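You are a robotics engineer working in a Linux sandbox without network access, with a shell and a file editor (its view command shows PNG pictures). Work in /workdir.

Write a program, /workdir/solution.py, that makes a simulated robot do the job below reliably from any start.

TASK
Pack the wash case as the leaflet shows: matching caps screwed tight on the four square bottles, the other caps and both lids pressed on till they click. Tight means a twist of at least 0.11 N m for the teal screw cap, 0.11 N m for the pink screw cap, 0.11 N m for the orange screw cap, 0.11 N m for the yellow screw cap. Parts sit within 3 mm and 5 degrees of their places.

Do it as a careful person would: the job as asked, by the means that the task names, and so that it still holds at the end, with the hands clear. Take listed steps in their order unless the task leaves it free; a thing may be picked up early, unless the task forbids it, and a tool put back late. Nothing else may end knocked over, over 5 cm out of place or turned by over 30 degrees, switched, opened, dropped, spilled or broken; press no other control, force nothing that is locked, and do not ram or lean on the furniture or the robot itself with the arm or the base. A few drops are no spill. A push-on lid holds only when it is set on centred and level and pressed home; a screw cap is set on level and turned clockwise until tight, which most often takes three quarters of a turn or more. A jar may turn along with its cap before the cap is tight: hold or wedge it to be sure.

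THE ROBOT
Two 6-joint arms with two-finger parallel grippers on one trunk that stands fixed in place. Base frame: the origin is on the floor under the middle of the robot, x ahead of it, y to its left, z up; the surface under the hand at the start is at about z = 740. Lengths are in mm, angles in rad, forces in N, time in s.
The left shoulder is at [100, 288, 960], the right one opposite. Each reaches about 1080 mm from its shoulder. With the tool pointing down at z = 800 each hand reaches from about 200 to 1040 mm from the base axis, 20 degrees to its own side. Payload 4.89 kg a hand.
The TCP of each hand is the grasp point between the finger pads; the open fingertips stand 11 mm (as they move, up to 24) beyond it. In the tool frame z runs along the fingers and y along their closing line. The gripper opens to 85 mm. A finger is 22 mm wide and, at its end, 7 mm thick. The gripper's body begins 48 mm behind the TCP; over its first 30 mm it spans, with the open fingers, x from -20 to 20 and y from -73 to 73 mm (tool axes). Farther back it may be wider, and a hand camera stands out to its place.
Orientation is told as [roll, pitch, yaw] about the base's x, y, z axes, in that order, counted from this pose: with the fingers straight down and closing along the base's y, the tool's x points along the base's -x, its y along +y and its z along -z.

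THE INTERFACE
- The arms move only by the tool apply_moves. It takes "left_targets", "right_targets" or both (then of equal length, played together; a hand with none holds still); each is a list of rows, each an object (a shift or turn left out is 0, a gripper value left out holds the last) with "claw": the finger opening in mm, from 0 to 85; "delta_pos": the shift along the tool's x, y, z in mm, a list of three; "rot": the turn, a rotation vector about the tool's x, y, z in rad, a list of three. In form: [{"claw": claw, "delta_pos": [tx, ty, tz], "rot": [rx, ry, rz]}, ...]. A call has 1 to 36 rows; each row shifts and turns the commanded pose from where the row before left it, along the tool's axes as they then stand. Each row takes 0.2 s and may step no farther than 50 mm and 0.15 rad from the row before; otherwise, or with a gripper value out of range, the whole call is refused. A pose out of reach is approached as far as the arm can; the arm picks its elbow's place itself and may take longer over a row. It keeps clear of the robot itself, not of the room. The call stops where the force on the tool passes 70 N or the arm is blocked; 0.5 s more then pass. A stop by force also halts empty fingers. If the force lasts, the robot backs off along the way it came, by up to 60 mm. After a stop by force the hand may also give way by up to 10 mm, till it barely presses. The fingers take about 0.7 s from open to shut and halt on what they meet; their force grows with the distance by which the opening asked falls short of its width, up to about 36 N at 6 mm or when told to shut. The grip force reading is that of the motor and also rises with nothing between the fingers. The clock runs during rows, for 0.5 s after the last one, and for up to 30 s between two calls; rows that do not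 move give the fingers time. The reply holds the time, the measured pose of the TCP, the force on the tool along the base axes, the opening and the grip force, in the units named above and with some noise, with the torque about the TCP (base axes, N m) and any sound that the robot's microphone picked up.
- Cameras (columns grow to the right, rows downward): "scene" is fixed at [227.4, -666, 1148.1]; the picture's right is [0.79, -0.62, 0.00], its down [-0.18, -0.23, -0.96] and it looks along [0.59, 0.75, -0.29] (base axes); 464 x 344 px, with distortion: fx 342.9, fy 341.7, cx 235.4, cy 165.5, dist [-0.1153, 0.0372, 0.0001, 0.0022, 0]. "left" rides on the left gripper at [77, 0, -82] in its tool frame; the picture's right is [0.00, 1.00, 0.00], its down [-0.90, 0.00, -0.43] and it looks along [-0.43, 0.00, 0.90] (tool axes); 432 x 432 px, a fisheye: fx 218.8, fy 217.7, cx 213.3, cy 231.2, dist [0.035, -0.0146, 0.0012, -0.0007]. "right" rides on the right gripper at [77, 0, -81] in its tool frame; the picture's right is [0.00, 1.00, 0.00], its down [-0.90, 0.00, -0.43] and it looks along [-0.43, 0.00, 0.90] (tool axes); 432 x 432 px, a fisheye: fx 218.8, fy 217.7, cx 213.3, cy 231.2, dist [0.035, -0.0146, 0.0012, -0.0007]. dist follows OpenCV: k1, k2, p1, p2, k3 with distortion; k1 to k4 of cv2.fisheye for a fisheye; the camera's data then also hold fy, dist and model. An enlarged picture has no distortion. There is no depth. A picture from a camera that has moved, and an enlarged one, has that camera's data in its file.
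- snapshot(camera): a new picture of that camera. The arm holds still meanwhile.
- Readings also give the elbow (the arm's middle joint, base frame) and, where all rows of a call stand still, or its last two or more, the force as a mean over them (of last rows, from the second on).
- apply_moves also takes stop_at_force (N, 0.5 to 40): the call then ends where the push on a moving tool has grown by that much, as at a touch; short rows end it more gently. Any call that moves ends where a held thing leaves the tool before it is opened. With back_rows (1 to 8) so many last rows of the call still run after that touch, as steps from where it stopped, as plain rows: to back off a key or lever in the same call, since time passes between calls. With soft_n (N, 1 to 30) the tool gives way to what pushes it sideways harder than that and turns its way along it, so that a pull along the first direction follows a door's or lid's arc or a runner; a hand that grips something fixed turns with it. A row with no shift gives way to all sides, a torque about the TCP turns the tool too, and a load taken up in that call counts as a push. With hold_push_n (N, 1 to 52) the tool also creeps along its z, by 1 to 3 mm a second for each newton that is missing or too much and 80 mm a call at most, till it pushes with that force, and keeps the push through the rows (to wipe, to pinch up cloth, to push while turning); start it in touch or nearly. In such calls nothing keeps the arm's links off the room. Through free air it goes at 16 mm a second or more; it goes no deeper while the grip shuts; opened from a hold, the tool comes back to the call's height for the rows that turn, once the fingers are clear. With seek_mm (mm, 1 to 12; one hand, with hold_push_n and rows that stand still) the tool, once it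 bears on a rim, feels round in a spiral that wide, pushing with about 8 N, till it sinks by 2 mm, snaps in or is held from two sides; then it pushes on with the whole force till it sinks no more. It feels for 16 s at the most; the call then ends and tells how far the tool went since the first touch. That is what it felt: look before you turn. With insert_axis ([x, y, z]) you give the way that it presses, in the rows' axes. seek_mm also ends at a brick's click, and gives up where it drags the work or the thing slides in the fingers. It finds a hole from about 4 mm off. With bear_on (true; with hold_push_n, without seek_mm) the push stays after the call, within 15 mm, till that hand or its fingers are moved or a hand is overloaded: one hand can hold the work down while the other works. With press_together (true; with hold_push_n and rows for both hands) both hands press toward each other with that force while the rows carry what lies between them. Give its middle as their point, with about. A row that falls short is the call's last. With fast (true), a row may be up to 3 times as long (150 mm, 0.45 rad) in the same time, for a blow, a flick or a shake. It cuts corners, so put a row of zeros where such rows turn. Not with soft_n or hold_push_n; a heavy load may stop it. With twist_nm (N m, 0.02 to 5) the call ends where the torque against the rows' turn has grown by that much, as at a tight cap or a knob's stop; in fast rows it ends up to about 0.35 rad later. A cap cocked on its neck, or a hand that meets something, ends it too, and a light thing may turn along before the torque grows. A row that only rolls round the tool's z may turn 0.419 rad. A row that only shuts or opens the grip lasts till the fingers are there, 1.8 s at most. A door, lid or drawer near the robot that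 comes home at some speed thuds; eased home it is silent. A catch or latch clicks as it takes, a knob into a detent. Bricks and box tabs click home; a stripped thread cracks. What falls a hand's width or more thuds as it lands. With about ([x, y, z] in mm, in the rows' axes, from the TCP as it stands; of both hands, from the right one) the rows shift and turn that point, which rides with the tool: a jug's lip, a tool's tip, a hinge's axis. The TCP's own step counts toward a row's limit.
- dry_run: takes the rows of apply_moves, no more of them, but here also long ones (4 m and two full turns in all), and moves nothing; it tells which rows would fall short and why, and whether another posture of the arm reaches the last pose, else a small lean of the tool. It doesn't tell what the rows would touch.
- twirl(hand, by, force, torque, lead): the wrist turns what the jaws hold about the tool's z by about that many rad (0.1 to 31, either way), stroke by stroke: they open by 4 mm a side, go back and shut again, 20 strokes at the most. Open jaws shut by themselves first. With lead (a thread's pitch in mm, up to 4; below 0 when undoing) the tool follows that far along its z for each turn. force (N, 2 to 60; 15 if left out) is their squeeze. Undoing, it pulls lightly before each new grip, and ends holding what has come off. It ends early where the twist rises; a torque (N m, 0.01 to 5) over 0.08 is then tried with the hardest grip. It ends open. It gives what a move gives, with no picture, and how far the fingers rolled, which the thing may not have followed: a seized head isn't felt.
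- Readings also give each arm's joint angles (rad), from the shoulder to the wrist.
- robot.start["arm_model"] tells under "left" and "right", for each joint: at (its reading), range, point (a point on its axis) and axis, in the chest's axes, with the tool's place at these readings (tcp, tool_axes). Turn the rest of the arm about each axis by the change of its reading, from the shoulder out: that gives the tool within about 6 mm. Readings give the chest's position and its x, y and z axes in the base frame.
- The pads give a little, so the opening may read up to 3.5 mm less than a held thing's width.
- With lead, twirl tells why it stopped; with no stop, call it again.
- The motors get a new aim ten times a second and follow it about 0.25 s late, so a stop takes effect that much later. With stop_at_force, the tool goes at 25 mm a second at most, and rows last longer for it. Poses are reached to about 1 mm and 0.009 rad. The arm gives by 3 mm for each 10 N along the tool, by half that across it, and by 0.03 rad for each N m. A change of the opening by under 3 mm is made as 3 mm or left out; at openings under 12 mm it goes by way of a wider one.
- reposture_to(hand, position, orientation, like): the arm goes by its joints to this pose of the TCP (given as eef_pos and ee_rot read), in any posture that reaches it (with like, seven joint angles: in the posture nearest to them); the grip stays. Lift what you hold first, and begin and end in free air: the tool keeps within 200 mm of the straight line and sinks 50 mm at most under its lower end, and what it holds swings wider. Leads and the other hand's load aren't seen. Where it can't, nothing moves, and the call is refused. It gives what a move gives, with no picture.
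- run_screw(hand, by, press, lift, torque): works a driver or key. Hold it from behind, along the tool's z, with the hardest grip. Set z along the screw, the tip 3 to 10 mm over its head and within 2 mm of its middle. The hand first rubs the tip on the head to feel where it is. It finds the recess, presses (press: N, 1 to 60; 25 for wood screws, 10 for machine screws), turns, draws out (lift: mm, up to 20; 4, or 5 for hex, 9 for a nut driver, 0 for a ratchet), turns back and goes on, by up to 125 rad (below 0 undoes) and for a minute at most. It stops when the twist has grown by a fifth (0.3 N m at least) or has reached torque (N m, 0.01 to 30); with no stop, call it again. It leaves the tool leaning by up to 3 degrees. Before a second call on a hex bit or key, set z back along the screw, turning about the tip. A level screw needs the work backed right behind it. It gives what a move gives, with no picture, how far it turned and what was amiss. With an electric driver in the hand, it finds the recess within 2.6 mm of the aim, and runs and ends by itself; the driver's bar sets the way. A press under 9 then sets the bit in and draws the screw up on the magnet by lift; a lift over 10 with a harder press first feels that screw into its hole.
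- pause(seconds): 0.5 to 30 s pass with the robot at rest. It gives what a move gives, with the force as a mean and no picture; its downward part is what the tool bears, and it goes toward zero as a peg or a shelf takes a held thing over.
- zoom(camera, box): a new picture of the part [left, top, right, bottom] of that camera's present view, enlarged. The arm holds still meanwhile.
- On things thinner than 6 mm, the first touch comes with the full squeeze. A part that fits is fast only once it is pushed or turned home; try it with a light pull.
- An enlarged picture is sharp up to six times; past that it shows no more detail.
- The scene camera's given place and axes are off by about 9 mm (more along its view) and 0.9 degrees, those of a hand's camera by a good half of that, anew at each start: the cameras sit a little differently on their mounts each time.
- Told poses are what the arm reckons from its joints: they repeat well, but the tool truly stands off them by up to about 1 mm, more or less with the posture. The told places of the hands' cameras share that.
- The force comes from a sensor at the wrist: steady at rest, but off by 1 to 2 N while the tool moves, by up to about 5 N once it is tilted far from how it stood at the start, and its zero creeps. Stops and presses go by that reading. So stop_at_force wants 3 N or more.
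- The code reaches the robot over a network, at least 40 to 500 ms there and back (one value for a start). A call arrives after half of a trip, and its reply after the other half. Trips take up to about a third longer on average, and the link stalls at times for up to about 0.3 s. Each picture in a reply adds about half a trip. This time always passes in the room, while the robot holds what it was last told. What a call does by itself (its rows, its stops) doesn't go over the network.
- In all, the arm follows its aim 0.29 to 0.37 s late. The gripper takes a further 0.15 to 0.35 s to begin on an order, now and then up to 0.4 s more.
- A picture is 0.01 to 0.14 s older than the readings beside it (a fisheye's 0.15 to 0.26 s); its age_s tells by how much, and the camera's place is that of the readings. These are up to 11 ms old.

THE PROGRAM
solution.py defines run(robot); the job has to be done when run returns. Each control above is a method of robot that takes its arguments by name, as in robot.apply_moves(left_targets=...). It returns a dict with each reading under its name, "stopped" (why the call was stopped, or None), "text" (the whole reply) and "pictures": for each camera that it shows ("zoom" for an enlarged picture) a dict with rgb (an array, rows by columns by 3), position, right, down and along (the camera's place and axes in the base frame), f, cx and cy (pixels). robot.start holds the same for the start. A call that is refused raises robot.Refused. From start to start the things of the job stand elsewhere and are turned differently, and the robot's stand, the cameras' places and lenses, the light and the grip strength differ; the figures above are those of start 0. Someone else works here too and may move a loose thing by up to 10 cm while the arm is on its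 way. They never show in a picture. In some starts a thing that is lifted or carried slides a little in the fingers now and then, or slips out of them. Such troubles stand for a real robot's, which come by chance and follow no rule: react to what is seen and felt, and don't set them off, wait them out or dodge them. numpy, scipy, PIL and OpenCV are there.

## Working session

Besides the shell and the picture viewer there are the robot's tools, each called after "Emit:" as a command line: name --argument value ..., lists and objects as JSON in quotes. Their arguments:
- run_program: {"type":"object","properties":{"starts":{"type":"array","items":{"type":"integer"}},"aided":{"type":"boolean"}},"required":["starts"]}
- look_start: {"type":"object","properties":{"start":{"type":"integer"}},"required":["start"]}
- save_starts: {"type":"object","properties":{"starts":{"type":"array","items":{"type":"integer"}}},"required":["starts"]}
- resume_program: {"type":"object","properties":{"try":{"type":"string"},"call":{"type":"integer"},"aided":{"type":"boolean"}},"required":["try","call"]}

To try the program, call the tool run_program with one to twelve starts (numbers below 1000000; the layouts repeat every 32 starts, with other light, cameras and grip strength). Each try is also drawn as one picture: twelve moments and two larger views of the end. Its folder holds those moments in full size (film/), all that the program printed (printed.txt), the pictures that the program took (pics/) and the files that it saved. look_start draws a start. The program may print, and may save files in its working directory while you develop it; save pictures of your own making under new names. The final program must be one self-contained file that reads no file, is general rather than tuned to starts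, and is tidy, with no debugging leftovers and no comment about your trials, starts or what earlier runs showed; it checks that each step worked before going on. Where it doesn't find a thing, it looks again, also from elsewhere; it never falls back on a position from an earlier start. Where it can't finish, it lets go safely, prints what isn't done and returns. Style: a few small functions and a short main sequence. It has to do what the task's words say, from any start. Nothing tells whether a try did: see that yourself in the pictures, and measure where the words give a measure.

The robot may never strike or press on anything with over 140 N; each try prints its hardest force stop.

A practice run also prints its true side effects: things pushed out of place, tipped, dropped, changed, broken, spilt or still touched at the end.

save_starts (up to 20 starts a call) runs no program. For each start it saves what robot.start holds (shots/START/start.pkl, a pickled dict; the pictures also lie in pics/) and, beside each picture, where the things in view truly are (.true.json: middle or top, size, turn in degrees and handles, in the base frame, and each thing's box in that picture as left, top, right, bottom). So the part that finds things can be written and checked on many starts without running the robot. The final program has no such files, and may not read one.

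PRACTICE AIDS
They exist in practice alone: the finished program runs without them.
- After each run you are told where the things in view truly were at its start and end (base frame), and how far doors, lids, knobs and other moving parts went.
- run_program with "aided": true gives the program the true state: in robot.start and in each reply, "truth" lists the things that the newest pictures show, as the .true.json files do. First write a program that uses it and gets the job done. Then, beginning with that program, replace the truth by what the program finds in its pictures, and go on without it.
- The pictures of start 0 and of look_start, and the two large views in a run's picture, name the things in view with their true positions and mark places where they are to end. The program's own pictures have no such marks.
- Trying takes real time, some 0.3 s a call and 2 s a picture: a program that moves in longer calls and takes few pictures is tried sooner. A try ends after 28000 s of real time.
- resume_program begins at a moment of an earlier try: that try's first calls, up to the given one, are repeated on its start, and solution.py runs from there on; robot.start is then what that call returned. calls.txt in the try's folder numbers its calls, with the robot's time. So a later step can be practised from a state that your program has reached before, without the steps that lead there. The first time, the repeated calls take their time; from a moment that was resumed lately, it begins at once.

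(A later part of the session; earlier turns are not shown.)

```bash
cd /workdir && cat src/b_vision.py src/c_plan.py
```

```text
# ---------------------------------------------------------------- seeing

# log(red / green) and log(blue / green) of each colour, less those of the table's wood
HUES = {'wood': (0, 0), 'white': (-0.1, 0.22), 'teal': (-1.05, 0.2), 'pink': (0.5, 0.48), 'orange': (0.44, -0.72),
        'yellow': (0.03, -0.9), 'purple': (0.2, 0.88), 'green': (-0.6, -0.42), 'red': (0.8, 0.0),
        'blue': (-0.38, 0.46)}
CHANNEL = {colour: index for index, colour in enumerate([*HUES, 'pale'])}
MOUNT_SLACK = (3, 3, 6, 0.006, 0.006, 0.006)


def hue(rgb):
    logs = np.log(rgb + 2)
    return np.stack([logs[..., 0] - logs[..., 1], logs[..., 2] - logs[..., 1], logs[..., 1]], -1)


class Camera:
    """What is learnt about a hand's camera: its mounting error, and how the table's wood looks to it."""

    def __init__(self):
        self.mount, self.wood, self.calibrated = np.eye(4), np.zeros(3), False

    def likeness(self, rgb):
        """How much each pixel is of each colour of HUES, from 0 to 1."""
        seen = np.float32(hue(rgb) - self.wood)
        hues = np.float32(list(HUES.values()))
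        fit = (seen[..., :2] @ hues.T - (hues ** 2).sum(1) / 2) / 0.01
        odds = np.exp(fit - fit.max(-1, keepdims=True))
        shares = odds / odds.sum(-1, keepdims=True)
        shares[..., CHANNEL['white']] *= np.clip((seen[..., 2] + 1.3) / 0.5, 0, 1)
        return shares

    def might_be(self, colour, rgb):
        """The same for one colour, but lenient: in the shade colours fade and take on the table's."""
        if colour in ('white', 'wood'):
            shares = self.likeness(rgb)
            return 0.6 * shares[..., :2].sum(-1) + 0.4 * shares[..., CHANNEL[colour]]
        seen, full = (hue(rgb) - self.wood)[..., :2], np.array(HUES[colour])
        strength, agreement = seen @ full / (full @ full), unit(seen + 1e-9) @ unit(full)
        return np.clip(5 * strength - 1.5, 0, 1) * np.clip(10 * agreement - 8, 0, 1)


class View:
    """A picture, with the camera that took it and the gripper as it stood."""

    def __init__(self, picture, camera, tool, opening):
        self.picture, self.camera = picture, camera
        self.rgb = cv2.GaussianBlur(np.float32(picture['rgb']), (0, 0), 0.8)
        self.told = told_pose(picture)
        self.opening = round(opening)
        self.gripper = Thing('gripper', gripper_pieces(self.opening))
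        self.gripper.pose = tool

    @property
    def pose(self):
        return self.told @ self.camera.mount

    @property
    def eye(self):
        return self.pose[:3, 3]

    def project(self, points):
        return pixels(self.picture, moved(inv(self.pose), points))

    def shows(self, points, margin=3):
        spots, size = self.project(points), len(self.rgb)
        inside = (spots.min(-1) > margin) & (spots.max(-1) < size - 1 - margin)
        if self.picture.get('model') == 'fisheye':
            inside &= norm(spots - (self.picture['cx'], self.picture['cy']), axis=-1) < 0.55 * size
        return inside

    def sample(self, points, image=None):
        """The image (the picture if none is given) at a two-dimensional array of points in space."""
        spots = np.float32(self.project(points))
        return cv2.remap(self.rgb if image is None else image, spots, None, cv2.INTER_LINEAR)

    def colours(self):
        """The likeness to each colour, and how much paler each white or wooden pixel is than its surroundings."""
        shares = self.camera.likeness(self.rgb)
        change = hue(self.rgb) - hue(np.float32(cv2.medianBlur(np.uint8(self.rgb), 71)))
        pale = np.clip(change @ np.float32([-2, 4, 2]) - 0.2, 0, 1) * shares[..., :2].sum(-1)
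        return np.dstack([shares, pale])

    def unmasked(self):
        """1 for the pixels of a whole picture that show the room, 0 for the gripper and the lens's rim."""
        size = len(self.rgb)
        mask = np.zeros((size, size), np.uint8)
        cv2.circle(mask, (int(self.picture['cx']), int(self.picture['cy'])), int(0.55 * size), 1, -1)
        for low, high in gripper_boxes(self.opening):
            spots = self.project(moved(self.gripper.pose, lattice(low, high, 8)))
            cv2.fillConvexPoly(mask, cv2.convexHull(np.int32(spots)), 0)
        return np.float32(cv2.erode(mask, np.ones((7, 7), np.uint8)))


def told_pose(picture):
    told = pose(picture['position'])
    told[:3, :3] = Rotation.from_matrix(np.c_[picture['right'], picture['down'], picture['along']]).as_matrix()
    return told


def pixels(picture, local):
    """Where points, given in the camera's own axes, lie in a picture."""
    if picture.get('model') == 'fisheye':
        off = np.hypot(local[..., 0], local[..., 1]) + 1e-9
        angle = np.minimum(np.arctan2(off, local[..., 2]), 1.5)
        scale = angle * np.polyval([*picture['dist'][::-1], 1], angle ** 2) / off
    else:
        scale = 1 / np.maximum(local[..., 2], 1)
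    focal = picture['f'], picture.get('fy', picture['f'])
    return local[..., :2] * scale[..., None] * focal + (picture['cx'], picture['cy'])


def learn_wood(views):
    """The middle colour of the table in the given pictures of one camera."""
    ground = lattice((450, -300, TABLE), (880, 520, TABLE), 10)[None]
    seen = [hue(view.sample(ground))[view.sample(ground, view.unmasked()) > 0.99] for view in views]
    views[0].camera.wood = np.median(np.vstack(seen), 0)


class TopView:
    """Maps of the colours at each height over the table, as the mean of several whole pictures."""
    CELL, LAYER = 4, 6

    def __init__(self, views):
        self.views, self.maps = views, {}
        self.xs, self.ys = np.arange(300, 1240, self.CELL), np.arange(-560, 680, self.CELL)
        self.masks = [view.unmasked() for view in views]
        self.images = [view.colours() for view in views]

    def ground(self, z):
        return np.stack(np.broadcast_arrays(self.xs[:, None], self.ys, TABLE + z), -1)

    def at(self, z):
        layer = round(z / self.LAYER)
        if layer not in self.maps:
            points, total, weights = self.ground(layer * self.LAYER), 0, 0.02
            for view, mask, image in zip(self.views, self.masks, self.images):
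                weight = np.float32(view.sample(points, mask) * unit(view.eye - points)[..., 2] ** 3)[..., None]
                total, weights = total + weight * view.sample(points, image), weights + weight
            self.maps[layer] = total / weights
        return self.maps[layer]

    def match(self, probes, yaw):
        """How well the probes fit at each cell when they are turned by yaw."""
        kernels, cos, sin = {}, np.cos(yaw), np.sin(yaw)
        half = int(max(np.hypot(x, y) for x, y, *_ in probes) / self.CELL) + 1
        for x, y, z, colour, weight in probes:
            kernel = kernels.setdefault((round(z / self.LAYER), colour), np.zeros((2 * half + 1,) * 2, np.float32))
            kernel[half + round((x * cos - y * sin) / self.CELL), half + round((x * sin + y * cos) / self.CELL)] += weight
        return sum(cv2.filter2D(self.at(layer * self.LAYER)[..., CHANNEL[colour]], -1, kernel)
                   for (layer, colour), kernel in kernels.items())

    def rings(self, piece):
        """How well edges of any colour follow the rim of a round piece that stands on each cell."""
        radius, _, z = piece.corners.max(0)
        points, total, weights = cv2.resize(self.ground(z), None, fx=2, fy=2), 0, 0.02
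        for view, mask in zip(self.views, self.masks):
            image = hue(view.sample(points)) * np.float32((1, 1, 0.4))
            twice = ((cv2.Sobel(image, -1, 0, 1) + 1j * cv2.Sobel(image, -1, 1, 0)) ** 2).sum(-1)
            weight = view.sample(points, mask) * unit(view.eye - points)[..., 2] ** 3
            total, weights = total + weight * twice / (abs(twice) + 0.01), weights + weight
        spots = np.arange(-12, 13) * self.CELL / 2
        spots = spots[:, None] + 1j * spots
        kernel, edges = np.exp(2j * np.angle(spots) - (abs(spots) - radius) ** 2 / 2), total / weights
        score = cv2.filter2D(edges.real, -1, kernel.real) + cv2.filter2D(edges.imag, -1, kernel.imag)
        return score.reshape(len(self.xs), 2, -1, 2).max((1, 3)) / abs(kernel).sum()

    def candidates(self, thing, rest, yaws, prior):
        """The scores and poses of the thing's best fits in a pose of rest, best first; prior adds to each cell's."""
        probes = thing.probes(rest)
        scores = np.array([self.match(probes, yaw) + prior for yaw in yaws])
        if thing.pale and rest[2, 2] > 0.9:
            scores += np.mean([self.rings(piece) for piece in thing.pieces], 0) - 0.3
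        while scores.max() > 0.1:
            turn, row, column = np.unravel_index(scores.argmax(), scores.shape)
            yield scores.max(), pose((self.xs[row], self.ys[column], TABLE), yaws[turn]) @ rest
            scores[:, max(row - 6, 0):row + 7, max(column - 6, 0):column + 7] = -1

    def footprint(self, things, margin):
        """The cells that lie under the things or within margin of them."""
        cells = np.zeros((len(self.xs), len(self.ys)), np.uint8)
        for thing in things:
            spots = (moved(thing.pose, thing.corners)[:, 1::-1] - (self.ys[0], self.xs[0])) / self.CELL
            cv2.fillConvexPoly(cells, cv2.convexHull(np.int32(spots.round())), 1)
        return cv2.distanceTransform(1 - cells, cv2.DIST_L2, 3) <= margin / self.CELL

    def tabletop(self):
        """The cells that have wood around them."""
        return cv2.GaussianBlur(self.at(0)[..., CHANNEL['wood']], (0, 0), 7) > 0.2


def table_edge(views):
    """The y of the table's left edge, or None if the pictures show none; and how far they show the table."""
    ys = np.arange(540, 820)
    points = np.stack(np.broadcast_arrays(np.arange(480, 880, 4)[:, None], ys, TABLE), -1)
    seen = np.vstack([view.sample(points, view.unmasked()) > 0.99 for view in views])
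    hues = np.ma.array(np.vstack([hue(view.sample(points)) for view in views]), mask=~np.dstack([seen] * 3))
    shown = seen[:, 8:].sum(0) > 25
    change = norm(np.ma.median(hues[:, 8:] - hues[:, :-8], 0).filled(0) * (1, 1, 0.4), axis=1) * shown
    return (ys[np.argmax(change > 0.12) + 8] if change.max() > 0.12 else None), ys[shown.sum()]


def visible_edges(view, thing, others):
    """The thing's outlines that the view should show, as (colour, points, directions) in the base frame."""
    eye = view.eye
    spacing = max(1.5, 3 * norm(thing.centre - eye) / view.picture['f'])
    near = [other for other in others
            if norm(np.cross(other.centre - eye, unit(thing.centre - eye))) < other.radius + 1.5 * thing.radius]
    for colour, points, directions in thing.edges(moved(inv(thing.pose), eye), spacing):
        points, directions = moved(thing.pose, points), directions @ thing.pose[:3, :3].T
        beside = points + unit(np.cross(points - eye, directions))
        seen = view.shows(points)
        if not isinstance(thing, Case):
            seen &= thing.entry(eye, beside) > 0.99
        for other in near + [view.gripper]:
            seen &= np.minimum(other.entry(eye, beside), other.entry(eye, 2 * points - beside)) > 0.995
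        for other in near + [thing] if colour != 'white' else []:
            seen &= np.isinf(other.entry(eye, beside, colour))  # no edge shows against the same colour
        if seen.any():
            yield colour, points[seen], directions[seen]


def nearest_edges(view, colour, points, directions, reach):
    """How far outward of each point the picture shows an edge with that colour inside, and how clearly."""
    outward = unit(np.cross(points - view.eye, directions))
    pixel = norm(points.mean(0) - view.eye) / view.picture['f']
    step = max(reach / 12, pixel / 2, 0.12)
    offsets = np.arange(-20, 21) * step
    lines = points[:, None] + offsets[:, None] * outward[:, None]
    profile = np.mean([view.sample(lines + side * max(1.5 * pixel, 0.5) * directions[:, None]) for side in (-1, 0, 1)], 0)
    means = sum(profile[:, i:i + 38] for i in range(4)) / 4
    deep, inner, outer, offsets = means[:, :30], means[:, 3:33], means[:, 7:37], offsets[7:37] - step / 2
    contrast = norm((hue(inner) - hue(outer)) * (1, 1, 0.4), axis=-1)
    clarity = np.minimum(contrast, 0.8) ** 0.5 * contrast ** 0.25 * view.camera.might_be(colour, deep)
    peak = (clarity * np.exp(-(offsets / max(reach, 2 * pixel)) ** 2 / 2)).argmax(1)
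    rows = np.arange(len(points))
    rise = ((inner - outer) * (inner - outer)[rows, peak][:, None]).sum(-1)
    rise *= abs(np.arange(30) - peak[:, None]) <= 4
    rise = np.maximum(rise - rise.max(1, keepdims=True) / 2, 1e-9)
    return outward, rise @ offsets / rise.sum(1), np.clip(clarity[rows, peak] / 0.15 - 0.5, 0, 1), pixel


def slopes(frame, points, normals):
    """How points move along their normals with a small shift and turn in the axes of frame."""
    points, normals = moved(inv(frame), points), normals @ frame[:3, :3]
    return np.c_[normals, np.cross(points, normals)]


def fit(thing, views, slack, others=(), reach=5.0, axes=np.eye(4), calibrate=False):
    """Moves the thing's pose onto its edges in the views and returns the share of its outline that is seen there.

    slack: how far it may be off, as three shifts and three turns about its centre along the given axes.
    With calibrate, the camera's mounting error is fitted too.
    """
    frame = axes.copy()
    frame[:3, 3] = thing.centre
    start, mount, error, share = inv(frame) @ thing.pose, views[0].camera.mount, np.zeros(12), 0.0
    spread = np.r_[slack, np.multiply(MOUNT_SLACK, 1 if calibrate else 1e-6)]
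    for reach in np.geomspace(reach, 1, 3 + int(np.log2(reach))):
        rows, misses, weights, hits = [], [], [], []
        for view in views:
            for colour, points, directions in visible_edges(view, thing, others):
                outward, miss, clear, pixel = nearest_edges(view, colour, points, directions, reach)
                rows.append(np.c_[slopes(frame, points, outward), -slopes(view.pose, points, outward)])
                misses.append(miss)
                weights.append(np.c_[clear / (0.2 + 2 * pixel), np.full(len(miss), max(reach / 3, 0.6 * pixel))])
                hits.append(clear * (abs(miss) < 0.4 + pixel))
        if sum(map(len, misses)) < 12:
            return 0.0
        rows, misses, (weight, scale) = np.vstack(rows) * spread, np.concatenate(misses), np.vstack(weights).T
        step = np.zeros(12)
        for _ in range(4):
            trust = weight ** 2 / (1 + ((misses - rows @ step) / scale) ** 2)
            step = np.linalg.solve(rows.T * trust @ rows + np.eye(12), rows.T * trust @ misses - error / spread)
        error, share = error + step * spread, np.concatenate(hits).mean()
        thing.pose = frame @ nudge(error[:6]) @ start
        if calibrate:
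            views[0].camera.mount = mount @ nudge(error[6:])
    return share


def hollowness(view, cap, z):
    """How much darker than its rim the middle of the cap's end at z is: near 0 for a closed end."""
    radius = cap.corners[:, 0].max()
    rim, middle = np.log(view.sample(moved(cap.pose, [circle(z, radius - 1.4), circle(z, radius - 5)])).sum(-1))
    return np.quantile(rim - middle, 0.75)


# ---------------------------------------------------------------- reach and clearance

DOWN = np.diag([-1.0, 1, -1, 1])  # the tool's axes at zero roll, pitch and yaw
SAFE = TABLE + 120  # nothing but the leaflet stands as high
SIDES = {'left': 1, 'right': -1}
CAMERA = (81, 0, -99, 1)  # the middle of a hand's camera in the tool's frame
MOST_TILT = 0.92


def posture(side, tools):
    """For poses of a tool: the arm's heading, its stretch, its last joint's angle and points in wrist and forearm."""
    sign, fingers, back = SIDES[side], tools[:, :3, 2], -tools[:, :3, 0]
    shoulder, wrist = np.array([60, 420 * sign, 960]), tools[:, :3, 3] - 242 * fingers
    x, y, _ = (wrist - shoulder).T
    heading = np.arctan2(y, x) + sign * np.arcsin(134 / np.maximum(np.hypot(x, y), 134))
    across = np.c_[-np.sin(heading), np.cos(heading), 0 * heading]
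    link = unit(np.cross(fingers, across))
    bend = wrist - 100 * link + 127 * sign * across
    roll = np.arctan2((np.cross(back, link) * fingers).sum(1), (link * back).sum(1))
    stretch, inward = norm(bend - shoulder, axis=1), unit(shoulder - bend)
    rise = np.arccos(np.clip((392 ** 2 + stretch ** 2 - 425 ** 2) / (2 * 392 * stretch), -1, 1))[:, None]
    forearm = np.cos(rise) * inward + np.sin(rise) * np.cross(across, inward)
    points = ([wrist + way * fingers for way in (-20, 30, 75, 112)] + [wrist - way * link for way in (55, 125)]
              + [bend - 70 * sign * across]
              + [bend + a * forearm + b * np.cross(across, forearm) + c * across
                 for a, b, c in product((-25, 35, 100, 170), (-25, 25), (-22, 22))])
    return heading, stretch, roll, np.stack(points, 1)


@lru_cache(None)
def hand_spheres(opening):
    """Centres and radii, in the tool's frame, that cover the gripper, its camera and the box behind it."""
    points = np.vstack([lattice(low, high, 11 if index < 4 else 20)
                        for index, (low, high) in enumerate(gripper_boxes(opening))])
    balls = np.array([(*CAMERA[:3], 22), (52, 0, -116, 10), (-42, 0, -101, 28), (0, 0, -88, 18)])
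    return np.vstack([points, balls[:, :3]]), np.r_[np.zeros(len(points)), balls[:, 3]]


def hand_points(tools, opening):
    return tools[:, None, :3, 3] + hand_spheres(round(opening))[0] @ tools[:, :3, :3].transpose(0, 2, 1)


def clearance(points, radii, things):
    """The least gap, up to 20, between each row of spheres and the things."""
    radii = np.broadcast_to(radii, points.shape[:2])
    gaps = np.full(radii.shape, 20.0)
    for thing in things:
        near = norm(points - thing.centre, axis=-1) < thing.radius + radii + 20
        gaps[near] = np.minimum(gaps[near], thing.distance(points[near]) - radii[near])
    return gaps.min(1)


def room(side, tools, opening, things):
    """The least gap between the things and the hand, wrist and forearm for each pose of the tool."""
    wrist = posture(side, tools)[3]
    radii = np.r_[hand_spheres(round(opening))[1], np.full(wrist.shape[1], 50)]
    return clearance(np.hstack([hand_points(tools, opening), wrist]), radii, things)


def hindrance(tools, point, things):
    """How much the things stand in the camera's line of sight to the point, for each pose of the tool."""
    sights = np.linspace(point, (tools @ CAMERA)[:, :3], 16, axis=1)[:, 2:]
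    return np.clip(15 - clearance(sights, 0, things), 0, 30) / 5


def strain(side, tools):
    """How awkward each pose of the tool is for the arm: inf if it is out of reach."""
    _, stretch, roll, _ = posture(side, tools)
    able = (stretch < 808) & (stretch > 260) & (abs(roll) < 2.9) & (SIDES[side] * tools[:, 1, 3] > -260)
    tilt = np.arccos(np.minimum(-tools[:, 2, 2], 1))
    return np.where(able, np.maximum(stretch - 740, 0) / 30 + 0.2 * abs(roll) + 4 * tilt, np.inf)


def effort(side, tools, opening, things, ground=()):
    """The strain plus a price for nearness to the things; the ground only must not be touched."""
    cost = strain(side, tools)
    able = np.isfinite(cost)
    gap, height = (room(side, tools[able], opening, group) for group in (things, ground))
    cost[able] += np.where((gap > 2) & (height > 0.5), (20 - gap) ** 2 / 60, np.inf)
    return cost


def coordinates(side, tool):
    """x, y, z, yaw, pitch and roll of a tool, with the yaw on the side that the arm's last joint allows."""
    roll, pitch, yaw = Rotation.from_matrix((tool @ DOWN)[:3, :3]).as_euler('xyz')
    heading = posture(side, tool[None])[0][0]
    return np.r_[tool[:3, 3], heading + wrapped(yaw - heading), pitch, roll]


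def between(side, start, goal, shift=45, turn=0.13):
    """Poses of a tool from start to goal, in steps no longer than shift and turn."""
    start, goal = coordinates(side, start), coordinates(side, goal)
    way = goal - start
    steps = max(norm(way[:3]) / shift, (norm(way[3:5]) + abs(way[5])) / turn, 1)
    return np.array([pose(point[:3], *point[3:]) @ DOWN for point in np.linspace(start, goal, int(np.ceil(steps)) + 1)])


def at_height(tool, z):
    return raised(tool, z - tool[2, 3])


def overhead(tool, load=None, least=25):
    """The pose above a tool's at which its fingers, and the points of its load, pass over all on the table."""
    lowest = moved(tool, [(11, 0, 24), (-11, 0, 24)] if load is None else load)[:, 2].min()
    return raised(tool, max(SAFE - lowest, least))


def route(side, start, goal, opening, things, load=None):
    """Waypoints from start to goal: up, across and down; as low and as direct as the things allow."""
    def gaps(tools):
        carried = 20 if load is None else clearance(np.array([moved(tool, load) for tool in tools]), 0, things)
        return np.minimum(room(side, tools, opening, things), carried)

    tightest = min(gaps(np.array([start, goal]))) - 1
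    for least, lift, nearer in product((10, tightest), range(0, 200, 20), (0, 100, 250)):
        way = [at_height(end, max(end[2, 3], min(start[2, 3], goal[2, 3]) + lift)) for end in (start, goal)]
        if nearer:
            middle = (coordinates(side, way[0]) + coordinates(side, way[1])) / 2 - (nearer, 0, 0, 0, 0, 0)
            way.insert(1, pose(middle[:3], *middle[3:]) @ DOWN)
        tools = np.vstack([between(side, a, b, 15, 0.1)[1:] for a, b in zip(way, way[1:])])
        if np.isfinite(strain(side, tools)).all() and min(gaps(tools)) > least:
            return way + [goal]
    raise Trouble('there is no clear way for the arm')


# ---------------------------------------------------------------- choosing grips

def resting(part, up):
    """The part's pose at rest on z = 0 with its middle over the origin and its own direction up pointing up."""
    rest = np.eye(4)
    rest[:3, :3] = Rotation.align_vectors([(0, 0, 1)], [up])[0].as_matrix()
    return pose((*-moved(rest, part.middle)[:2], -moved(rest, part.corners)[:, 2].min())) @ rest


def width(part, grip):
    return np.ptp(part.pieces[0].corners @ grip[:3, 1])


def best_up(grip):
    """The part's direction that is to point up when it is set down from that grip: its own up, else a side."""
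    fingers = grip[:3, 2]
    return np.array([0, 0, 1.0]) if -fingers[2] > np.cos(MOST_TILT) else -unit(fingers * (1, 1, 0) + 1e-9)


def grips(part, now):
    """The tool's poses in the frame of a part that rests with its direction now pointing up."""
    body = part.pieces[0].corners
    yaws = np.arange(0, 2 * PI, PI / 2 if part.repeats else PI / 12)
    if abs(now[2]) < 0.95 and not part.repeats:
        yaws += np.arctan2(now[1], now[0])
    leans = [(pitch, 0) for pitch in np.arange(-12, 12) * PI / 12] + [(0, PI / 2), (0, -PI / 2)] * part.hollow
    for yaw, lean in product(yaws, leans):
        grip = pose((body.min(0) + body.max(0)) / 2, yaw, *lean) @ DOWN
        fingers, closing, up, across = grip[:3, 2], grip[:3, 1], best_up(grip), width(part, grip)
        if min(-fingers @ now, -fingers @ up) < np.cos(MOST_TILT) or abs(closing @ now) > 0.2 or across > 60:
            continue
        grip = grip @ pose((0, 0, 10 - fingertip(across)))
        for direction, spare in (now, 2), (up, part.tips if up[2] > 0.9 else 2):
            tips = moved(grip, [(x, 0, fingertip(across)) for x in (-11, 11)]) @ direction
            grip[:3, 3] += direction * max((part.corners @ direction).min() + spare - tips.min(), 0)
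        yield grip


def reaching(side, tools, opening, things, ground, load=None):
    """The effort of going down to each pose of the tool from above."""
    above = np.array([overhead(tool, load) for tool in tools])
    cost = effort(side, tools, opening, things, ground)
    for stage in (tools + above) / 2, above:
        able = np.isfinite(cost)
        cost[able] = np.maximum(cost[able], effort(side, stage[able], opening, things, ground))
    camera = (tools @ CAMERA)[:, 2] - TABLE
    return np.where(camera > 36, cost + 3 * np.maximum(-tools[:, 2, 0], 0), np.inf)  # the camera is best on top


def turned(target, repeats):
    """The poses that do as well as the target for a part that looks the same so often in a turn."""
    return [pose(target[:3, 3], yaw) @ pose(-target[:3, 3]) @ target
            for yaw in np.linspace(0, 2 * PI, repeats or 24, endpoint=False)]
```

```bash
cd /workdir && cat src/d_arm.py src/e_scene.py src/f_looks.py
```

```text
# ---------------------------------------------------------------- the arms

class Arm:
    """One arm with its latest readings, its camera and the part that it holds."""

    def __init__(self, robot, side):
        self.robot, self.side, self.camera = robot, side, Camera()
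        self.load, self.grip = None, None  # the grip is the tool's pose in the frame of the load
        self.clicked = False
        self.read(robot.start)
        self.first, self.lens = self.pose, robot.start['pictures'][side]
        self.lens_pose = inv(self.pose) @ told_pose(self.lens)
        self.rest = pose((400, 430 if side == 'left' else -500, 1050)) @ DOWN

    def read(self, reply):
        self.stand(pose(reply[f'{self.side}_eef_pos'], *reply[f'{self.side}_ee_rot'][::-1]) @ DOWN)
        self.opening = reply[f'{self.side}_width']
        self.clicked |= bool(re.search('heard.*(snap|click)', reply['text']))
        self.force, self.moment = (np.array(reply[f'{self.side}_{name}']) for name in ('contact_force', 'moment'))
        return reply['stopped']

    def stand(self, tool):
        self.pose = tool
        if self.load:
            self.load.pose = tool @ inv(self.grip)

    def carried(self):
        """Points of the load in the tool's frame."""
        return self.load and moved(inv(self.grip), lattice(self.load.corners.min(0), self.load.corners.max(0), 20))

    def play(self, rows, **options):
        """Runs rows and returns why they were stopped, if they were."""
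        for first in range(0, len(rows), 36):
            stopped = self.read(self.robot.apply_moves(**{f'{self.side}_targets': rows[first:first + 36]}, **options))
            if stopped and 'left the tool' in stopped:
                self.load = None
                raise Trouble('the part slipped out of the fingers')
            if stopped:
                return stopped
        return None

    def rows(self, *waypoints, shift=45, opening=None):
        """Rows through the waypoints that come to rest at each."""
        rows = []
        for start, goal in zip((self.pose, *waypoints), waypoints):
            tools = between(self.side, start, goal, shift)
            if np.abs(start - goal).max() > 1e-6:
                rows += [{'delta_pos': step[:3, 3].tolist(), 'rot': Rotation.from_matrix(step[:3, :3]).as_rotvec().tolist()}
                         for step in inv(tools[:-1]) @ tools[1:]] + [{}, {}]
        return [row if opening is None else {**row, 'claw': float(min(opening, 85))} for row in rows]

    def move(self, *waypoints, **options):
        """Moves through free air."""
        stopped = self.play(self.rows(*waypoints, **options))
        if stopped or norm(self.pose[:3, 3] - waypoints[-1][:3, 3]) > 15:
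            raise Trouble(f'the {self.side} arm did not get there: {stopped or "out of reach"}')

    def feel(self, goal, force=6, shift=5):
        """Moves slowly and tells whether something was touched."""
        return bool(self.play(self.rows(goal, shift=shift), stop_at_force=force))

    def lower(self, goal):
        if self.feel(goal, shift=10):
            raise Trouble('something is in the way')

    def claw(self, opening):
        self.play([{'claw': float(min(opening, 85))}])

    def view(self, picture):
        self.stand(told_pose(picture) @ inv(self.lens_pose))
        return View(picture, self.camera, self.pose, self.opening)

    def snapshot(self):
        return self.view(self.robot.snapshot(camera=self.side)['pictures'][self.side])

    def zoom(self, points):
        """An enlarged picture of the points, as far as the camera shows them."""
        size = len(self.lens['rgb'])
        spots = pixels(self.lens, moved(inv(self.pose @ self.lens_pose @ self.camera.mount), points)).clip(0, size)
        half = np.clip(np.ptp(spots, axis=0).max() / 2 + 10, 36, 140)
        middle = np.clip((spots.min(0) + spots.max(0)) / 2, half, size - half)
        reply = self.robot.zoom(camera=self.side, box=[int(edge) for edge in np.r_[middle - half, middle + half]])
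        return self.view(reply['pictures']['zoom'])


# ---------------------------------------------------------------- knowing where things are

SURVEY = {'left': [(560, 370), (800, 370), (800, 180), (560, 180), (560, -20), (800, -20)],
          'right': [(560, -220), (800, -220), (800, -20), (560, -20)]}
FIXED = (0.001,) * 6
ON_TABLE = (5, 5, 0.1, 0.001, 0.001)  # the slack of a thing at rest, but for its turn


class Scene:
    """The arms, and every thing where it was last seen."""

    def __init__(self, robot):
        self.arms = {side: Arm(robot, side) for side in SIDES}
        self.case, self.leaflet, self.parts = Case(), leaflet(), parts_in_order()
        self.table = Thing('table', [box(None, (200, -900, -50), (1400, 900, 0))])
        self.wall = Thing('wall', [box(None, (-200, 0, -50), (1400, 300, 900))])
        self.clutter = Thing("another job's things", [box(None, (300, -400, 0), (1200, 0, 50))])
        self.wall.opaque = self.clutter.opaque = []
        self.table.pose, self.wall.pose = pose((0, 0, TABLE)), pose((0, 570, TABLE))

    def things(self, *but):
        return [thing for thing in (self.case, self.leaflet, self.wall, self.clutter, *self.parts)
                if thing.pose is not None and thing not in but]

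    def unpacked(self):
        return [part for part in self.parts if not part.packed]

    def obstacles(self, part):
        """What a hand that works on the part keeps away from, and what it merely must not touch."""
        near = [thing for thing in (self.case, part.host) if thing]
        return self.things(part, *near), [self.table, *near]

    def follow_case(self):
        for part in self.parts:
            if part.packed:
                part.pose = self.case.pose @ part.place

    def use(self, side):
        """The arm on that side, with the other one out of its way."""
        for arm in self.arms.values():
            if arm.side != side and norm(arm.pose - arm.rest) > 20:
                self.travel(arm, arm.rest, 85)
        return self.arms[side]

    def travel(self, arm, goal, opening=None):
        start = overhead(arm.pose, arm.carried(), 0)
        way = route(arm.side, start, goal, opening or arm.opening, self.things(arm.load), arm.carried())
        if norm(way[0] - arm.pose) > 1 and opening:
            arm.move(way.pop(0))
        arm.move(*way, opening=opening)


def sweep(scene, side, spots):
    """Whole pictures from above the spots, with the camera turned outward."""
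    arm, views = scene.use(side), []
    for spot in spots:
        scene.travel(arm, pose((*spot, 950), -SIDES[side] * PI / 2) @ DOWN, 85)
        views.append(arm.snapshot())
    return views


def find_case(scene, top):
    case = scene.case
    yaws = np.arange(72) * PI / 36
    if case.pose is not None:
        yaws = yaws[np.cos(yaws - np.arctan2(case.pose[1, 0], case.pose[0, 0])) > 0.3]
    score, case.pose = next(top.candidates(case, np.eye(4), yaws, 0), (0, case.pose))
    scene.follow_case()
    if score < 0.2 or fit(case, top.views, (*ON_TABLE, 0.1), [p for p in scene.parts if p.packed], 10) < 0.25:
        raise Trouble('the case is not to be seen')
    scene.follow_case()


def calibrate(scene, side):
    """Learns how the arm's camera is mounted from pictures of the case, taken from three sides at two heights."""
    arm, case, views = scene.use(side), scene.case, []
    shoulder = np.array([60, 420 * SIDES[side]])
    way = case.centre[:2] - shoulder
    spot = shoulder + way * min(1, 875 / norm(way))
    tools = [pose((*spot, z), np.arctan2(way[1], way[0]) + turn * 2 * PI / 3) @ DOWN
             for z, turn in ((930, -1), (930, 0), (930, 1), (808, 1), (808, 0), (808, -1))]
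    scene.travel(arm, tools[0], 85)
    for tool in tools:
        arm.move(tool)
        views.append(arm.zoom(moved(case.pose, case.corners)))
    for some, reach in (views[:3], 12), (views, 4):
        fit(case, some, (10, 10, 0.3, 0.002, 0.002, 0.1), reach=reach, calibrate=True)
    arm.camera.calibrated = min(fit(case, [view], FIXED, reach=1) for view in views) > 0.6
    if not arm.camera.calibrated:
        arm.camera.mount = np.eye(4)
        raise Trouble(f'the {side} camera could not be calibrated')


def rests(part, fallen):
    """(rest, yaws) for the ways in which the part may be found."""
    ways = [(resting(part, (0, 0, 1)), np.arange(0, 2 * PI / part.repeats, PI / 12) if part.repeats else [0])]
    if fallen or 'tube' in part.name:
        ways += [(resting(part, up), np.arange(24) * PI / 12) for up in [(1, 0, 0), (0, 1, 0)][:1 + (part.repeats == 2)]]
    return ways


def slack(part):
    upright_and_round = not part.repeats and abs(part.pose[2, 2]) > 0.9
    return (*ON_TABLE, 0.001 if upright_and_round else 0.3)


def sightings(scene, top, part, prior, fallen):
    """(merit, part, pose) for the likeliest places of the part."""
    found = []
    for place in part.doubted:
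        prior = prior - 0.4 * (norm(top.ground(0)[..., :2] - place[:2], axis=-1) < 12)
    for rest, yaws in rests(part, fallen):
        for _, (score, part.pose) in zip(range(4), top.candidates(part, rest, yaws, prior)):
            if score < 0.45 * max([merit for merit, *_ in found], default=0) - 0.35:
                break
            found.append((score + agreement(scene, top, part), part, part.pose))
    part.pose = None
    return found


def agreement(scene, top, part):
    """Fits the part to the nearest of the whole pictures and returns the share of its outline seen."""
    views = sorted(top.views, key=lambda view: norm(view.eye - part.centre))[:4]
    return fit(part, views, slack(part), [scene.case])


def stays(scene, top, part):
    """Whether the pictures show the part as it was left."""
    before = part.centre
    return (all(norm(before - place) > 5 for place in part.doubted) and agreement(scene, top, part) > 0.4
            and norm(part.centre - before) < 5)


def find_parts(scene, top, fallen):
    """Gives each missing part the best of its sightings that no likelier one stands on; the white ones come last."""
    lost = [part for part in scene.unpacked() if part.pose is None or not stays(scene, top, part)]
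    for part in lost:
        part.pose = None
    lid = scene.parts[-1]
    for group in [lid], [p for p in lost if not p.pale and p is not lid], *([p] for p in lost[::-1] if p.pale):
        taken = top.footprint(scene.things(scene.clutter), 6) | ~top.tabletop() | (top.xs < 360)[:, None]
        prior = -2 * taken - 0.6 * top.footprint([scene.clutter] * (scene.clutter.pose is not None), 0)
        found = [sighting for part in group if part in lost for sighting in sightings(scene, top, part, prior, fallen)]
        for merit, part, place in sorted(found, key=lambda sighting: -sighting[0]):
            body = moved(place, part.pieces[0].corners.mean(0))[:2]
            free = all(other.pose is None or other.distance(np.r_[body, TABLE + 12]) > 4 for other in group)
            if part.pose is None and merit > 0.5 and free:
                part.pose, part.facing_known = place, not part.hollow or (place[2, 2] > 0.9 and not fallen)
        if scene.clutter.pose is None and lid.pose is not None:
            scene.clutter.pose = pose((0, lid.centre[1] - 85, TABLE))  # they lie beyond the clear lid


def survey(scene, fallen=False):
    """Looks over the whole table and finds the wall, the case, the leaflet and every loose part."""
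    right, left = sweep(scene, 'right', SURVEY['right']), sweep(scene, 'left', SURVEY['left'][::-1])
    edge, seen = table_edge(left[-2:])
    if edge is None:
        scene.wall.pose[1, 3] = seen
        left += sweep(scene, 'left', [(x, seen - 200) for x in (560, 800)])
        edge, seen = table_edge(left[-2:])
    scene.wall.pose[1, 3] = edge or seen
    if scene.case.pose is None:
        learn_wood(left)
        learn_wood(right)
    top = TopView(left + right)
    find_case(scene, top)
    for side in SIDES:
        if not scene.arms[side].camera.calibrated:
            calibrate(scene, side)
            top = TopView(left + right)
    x, y, _ = top.ground(0).transpose(2, 0, 1)
    prior = np.where((x > 800) & (y > -250), 0, -2)
    _, scene.leaflet.pose = next(top.candidates(scene.leaflet, np.eye(4), (-0.1, 0, 0.1), prior), (0, None))
    find_parts(scene, top, fallen)


# ---------------------------------------------------------------- close looks

SEEN = 0.3  # the share of its outline that a thing must show
BEARS = {'pocket': 8, 'screw': 9, 'snap': 4}  # how far over its place a part that has gone in may come to bear


def coloured(part):
    """The corners of what a picture shows of the part."""
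    return moved(part.pose, np.vstack([piece.corners for piece in part.pieces if piece.colour]))


def look_at(scene, arm, part, reach):
    """Places a loose part exactly by a close picture."""
    before, view = part.pose, arm.zoom(coloured(part))
    if fit(part, [view], slack(part), scene.things(part), reach) < SEEN:
        part.pose = before
        part.doubted.append(part.centre)
        raise Trouble('it is not where it was seen')
    return view


def viewpoint(scene, ends):
    """(side, tool, index): the pose from which a camera best faces one of the (point, outward direction) ends."""
    best, sight, things = (-np.inf,), np.array([-0.62, 0, 0.79]), scene.things()
    for (index, (point, outward)), (side, arm) in product(enumerate(ends), scene.arms.items()):
        tools = np.array([pose(yaw=yaw, pitch=pitch) @ DOWN
                          for yaw in np.arange(24) * PI / 12 for pitch in (-0.3, 0, 0.3, 0.6)])
        rays, eyes = tools[:, :3, :3] @ sight, tools[:, :3, :3] @ arm.lens_pose[:3, 3]
        eyes_up = SAFE + 30 + eyes[:, 2] - point[2]
        tools[:, :3, 3] = point + rays * (eyes_up / rays[:, 2])[:, None] - eyes
        merit = -rays @ outward - 0.03 * effort(side, tools, 85, things) - 0.2 * hindrance(tools, point, things)
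        best = max(best, (merit.max(), side, tools[merit.argmax()], index), key=lambda choice: choice[0])
    if not np.isfinite(best[0]):
        raise Trouble('it cannot be seen from near')
    return best[1:]


def find_open_end(scene, cap):
    """Looks into one end of a cap and turns its model over if the open end is the other one."""
    axis = cap.pose[:3, 2]
    side, tool, top = viewpoint(scene, [(cap.pose[:3, 3], -axis), (cap.pose[:3, 3] + cap.height * axis, axis)])
    arm = scene.use(side)
    scene.travel(arm, tool, 85)
    view = look_at(scene, arm, cap, 6)
    if (hollowness(view, cap, top * cap.height) > 0.25) == top:
        cap.pose = cap.pose @ pose((0, 0, cap.height), roll=PI)
    cap.facing_known = True


def look_at_grip(scene, arm, part, grip):
    """Measures the grip on a part that still rests where it was taken; the pads have about centred and squared it."""
    off = inv(arm.pose) @ part.pose @ grip
    part.pose = arm.pose @ nudge((off[0, 3], 0, off[2, 3], 0, off[0, 2], 0)) @ inv(grip)
    level, view = pose(yaw=coordinates(arm.side, arm.pose)[3]), arm.zoom(coloured(part))
    if fit(part, [view], (1, 1, 0.05, 0.001, 0.001, 0.005), scene.things(part), 3, level) < SEEN / 2:
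        raise Trouble('it is not to be seen in the fingers')
    arm.grip = inv(part.pose) @ arm.pose


def check(scene, part, view, usual, unusual, axes=np.eye(4)):
    """Fits the part within its usual slack, unless it shows clearly better farther off; returns the share seen."""
    start, others = part.pose, scene.things(part)
    near, near_pose, near_corners = fit(part, [view], usual, others, 2, axes), part.pose, coloured(part)
    part.pose = start
    far = fit(part, [view], unusual, others, 8, axes)
    if far < near + 0.2 or norm(coloured(part) - near_corners, axis=1).max() < 1.5:
        part.pose = near_pose
    return max(near, far)


def look_in_hand(scene, arm, also=()):
    """Measures whether the load has slid in the fingers; the picture takes in the further points too."""
    part, view = arm.load, arm.zoom(np.vstack([coloured(arm.load), *also]))
    if check(scene, part, view, FIXED, (1, 0.3, 3, 0.001, 0.05, 0.001), arm.pose) < SEEN / 2:
        raise Trouble('it is not to be seen in the fingers')
    arm.grip = inv(part.pose) @ arm.pose
    return view


def look_at_case(scene, view):
    """Places the case exactly by a picture and tells whether it is where it was."""
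    case, before = scene.case, scene.case.pose
    there = fit(case, [view], (2, 2, 0.1, 0.001, 0.001, 0.015), scene.things(case), 4) > SEEN
    case.pose = case.pose if there else before
    scene.follow_case()
    return there


def search_case(scene, arm):
    """Finds the case again from around its last place."""
    spot = np.minimum(scene.case.centre[:2], (800, np.inf))
    views = []
    for yaw in -PI / 2, 0, PI / 2:
        scene.travel(arm, at_height(pose((*spot, 0), yaw) @ DOWN, 980))
        views.append(arm.snapshot())
    find_case(scene, TopView(views))


def surroundings(place, z):
    return moved(place, lattice((-45, -45, z), (45, 45, z), 90))


def offset_from_home(scene, arm, part, least):
    """How far from its place in the case the part is; inf if less than that share of its outline shows there."""
    part.pose = scene.case.pose @ part.place
    look_at_case(scene, arm.zoom(surroundings(part.pose, FOAM - part.place[2, 3])))
    part.pose = scene.case.pose @ part.place
    home, turn, view = part.centre, 0.03 if part.repeats else 0.001, arm.zoom(coloured(part))
    seen = check(scene, part, view, (0.5, 0.5, 0.1, 0.001, 0.001, turn), (0.5, 0.5, 5, 0.02, 0.02, turn))
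    return norm(part.centre - home) if seen > least else np.inf


def lies_at_home(scene, part):
    """Looks whether a part that was brought to the case before has stayed on its place there."""
    elsewhere, home = part.pose, scene.case.pose @ part.place
    part.pose = None
    side, tool, _ = viewpoint(scene, [(moved(home, (0, 0, part.height)), unit(np.array([-1, 0, 1.5])))])
    arm = scene.use(side)
    scene.travel(arm, tool, 85)
    there = offset_from_home(scene, arm, part, 1.5 * SEEN) < BEARS[part.fixing]
    part.pose = part.pose if there else elsewhere
    return there
```

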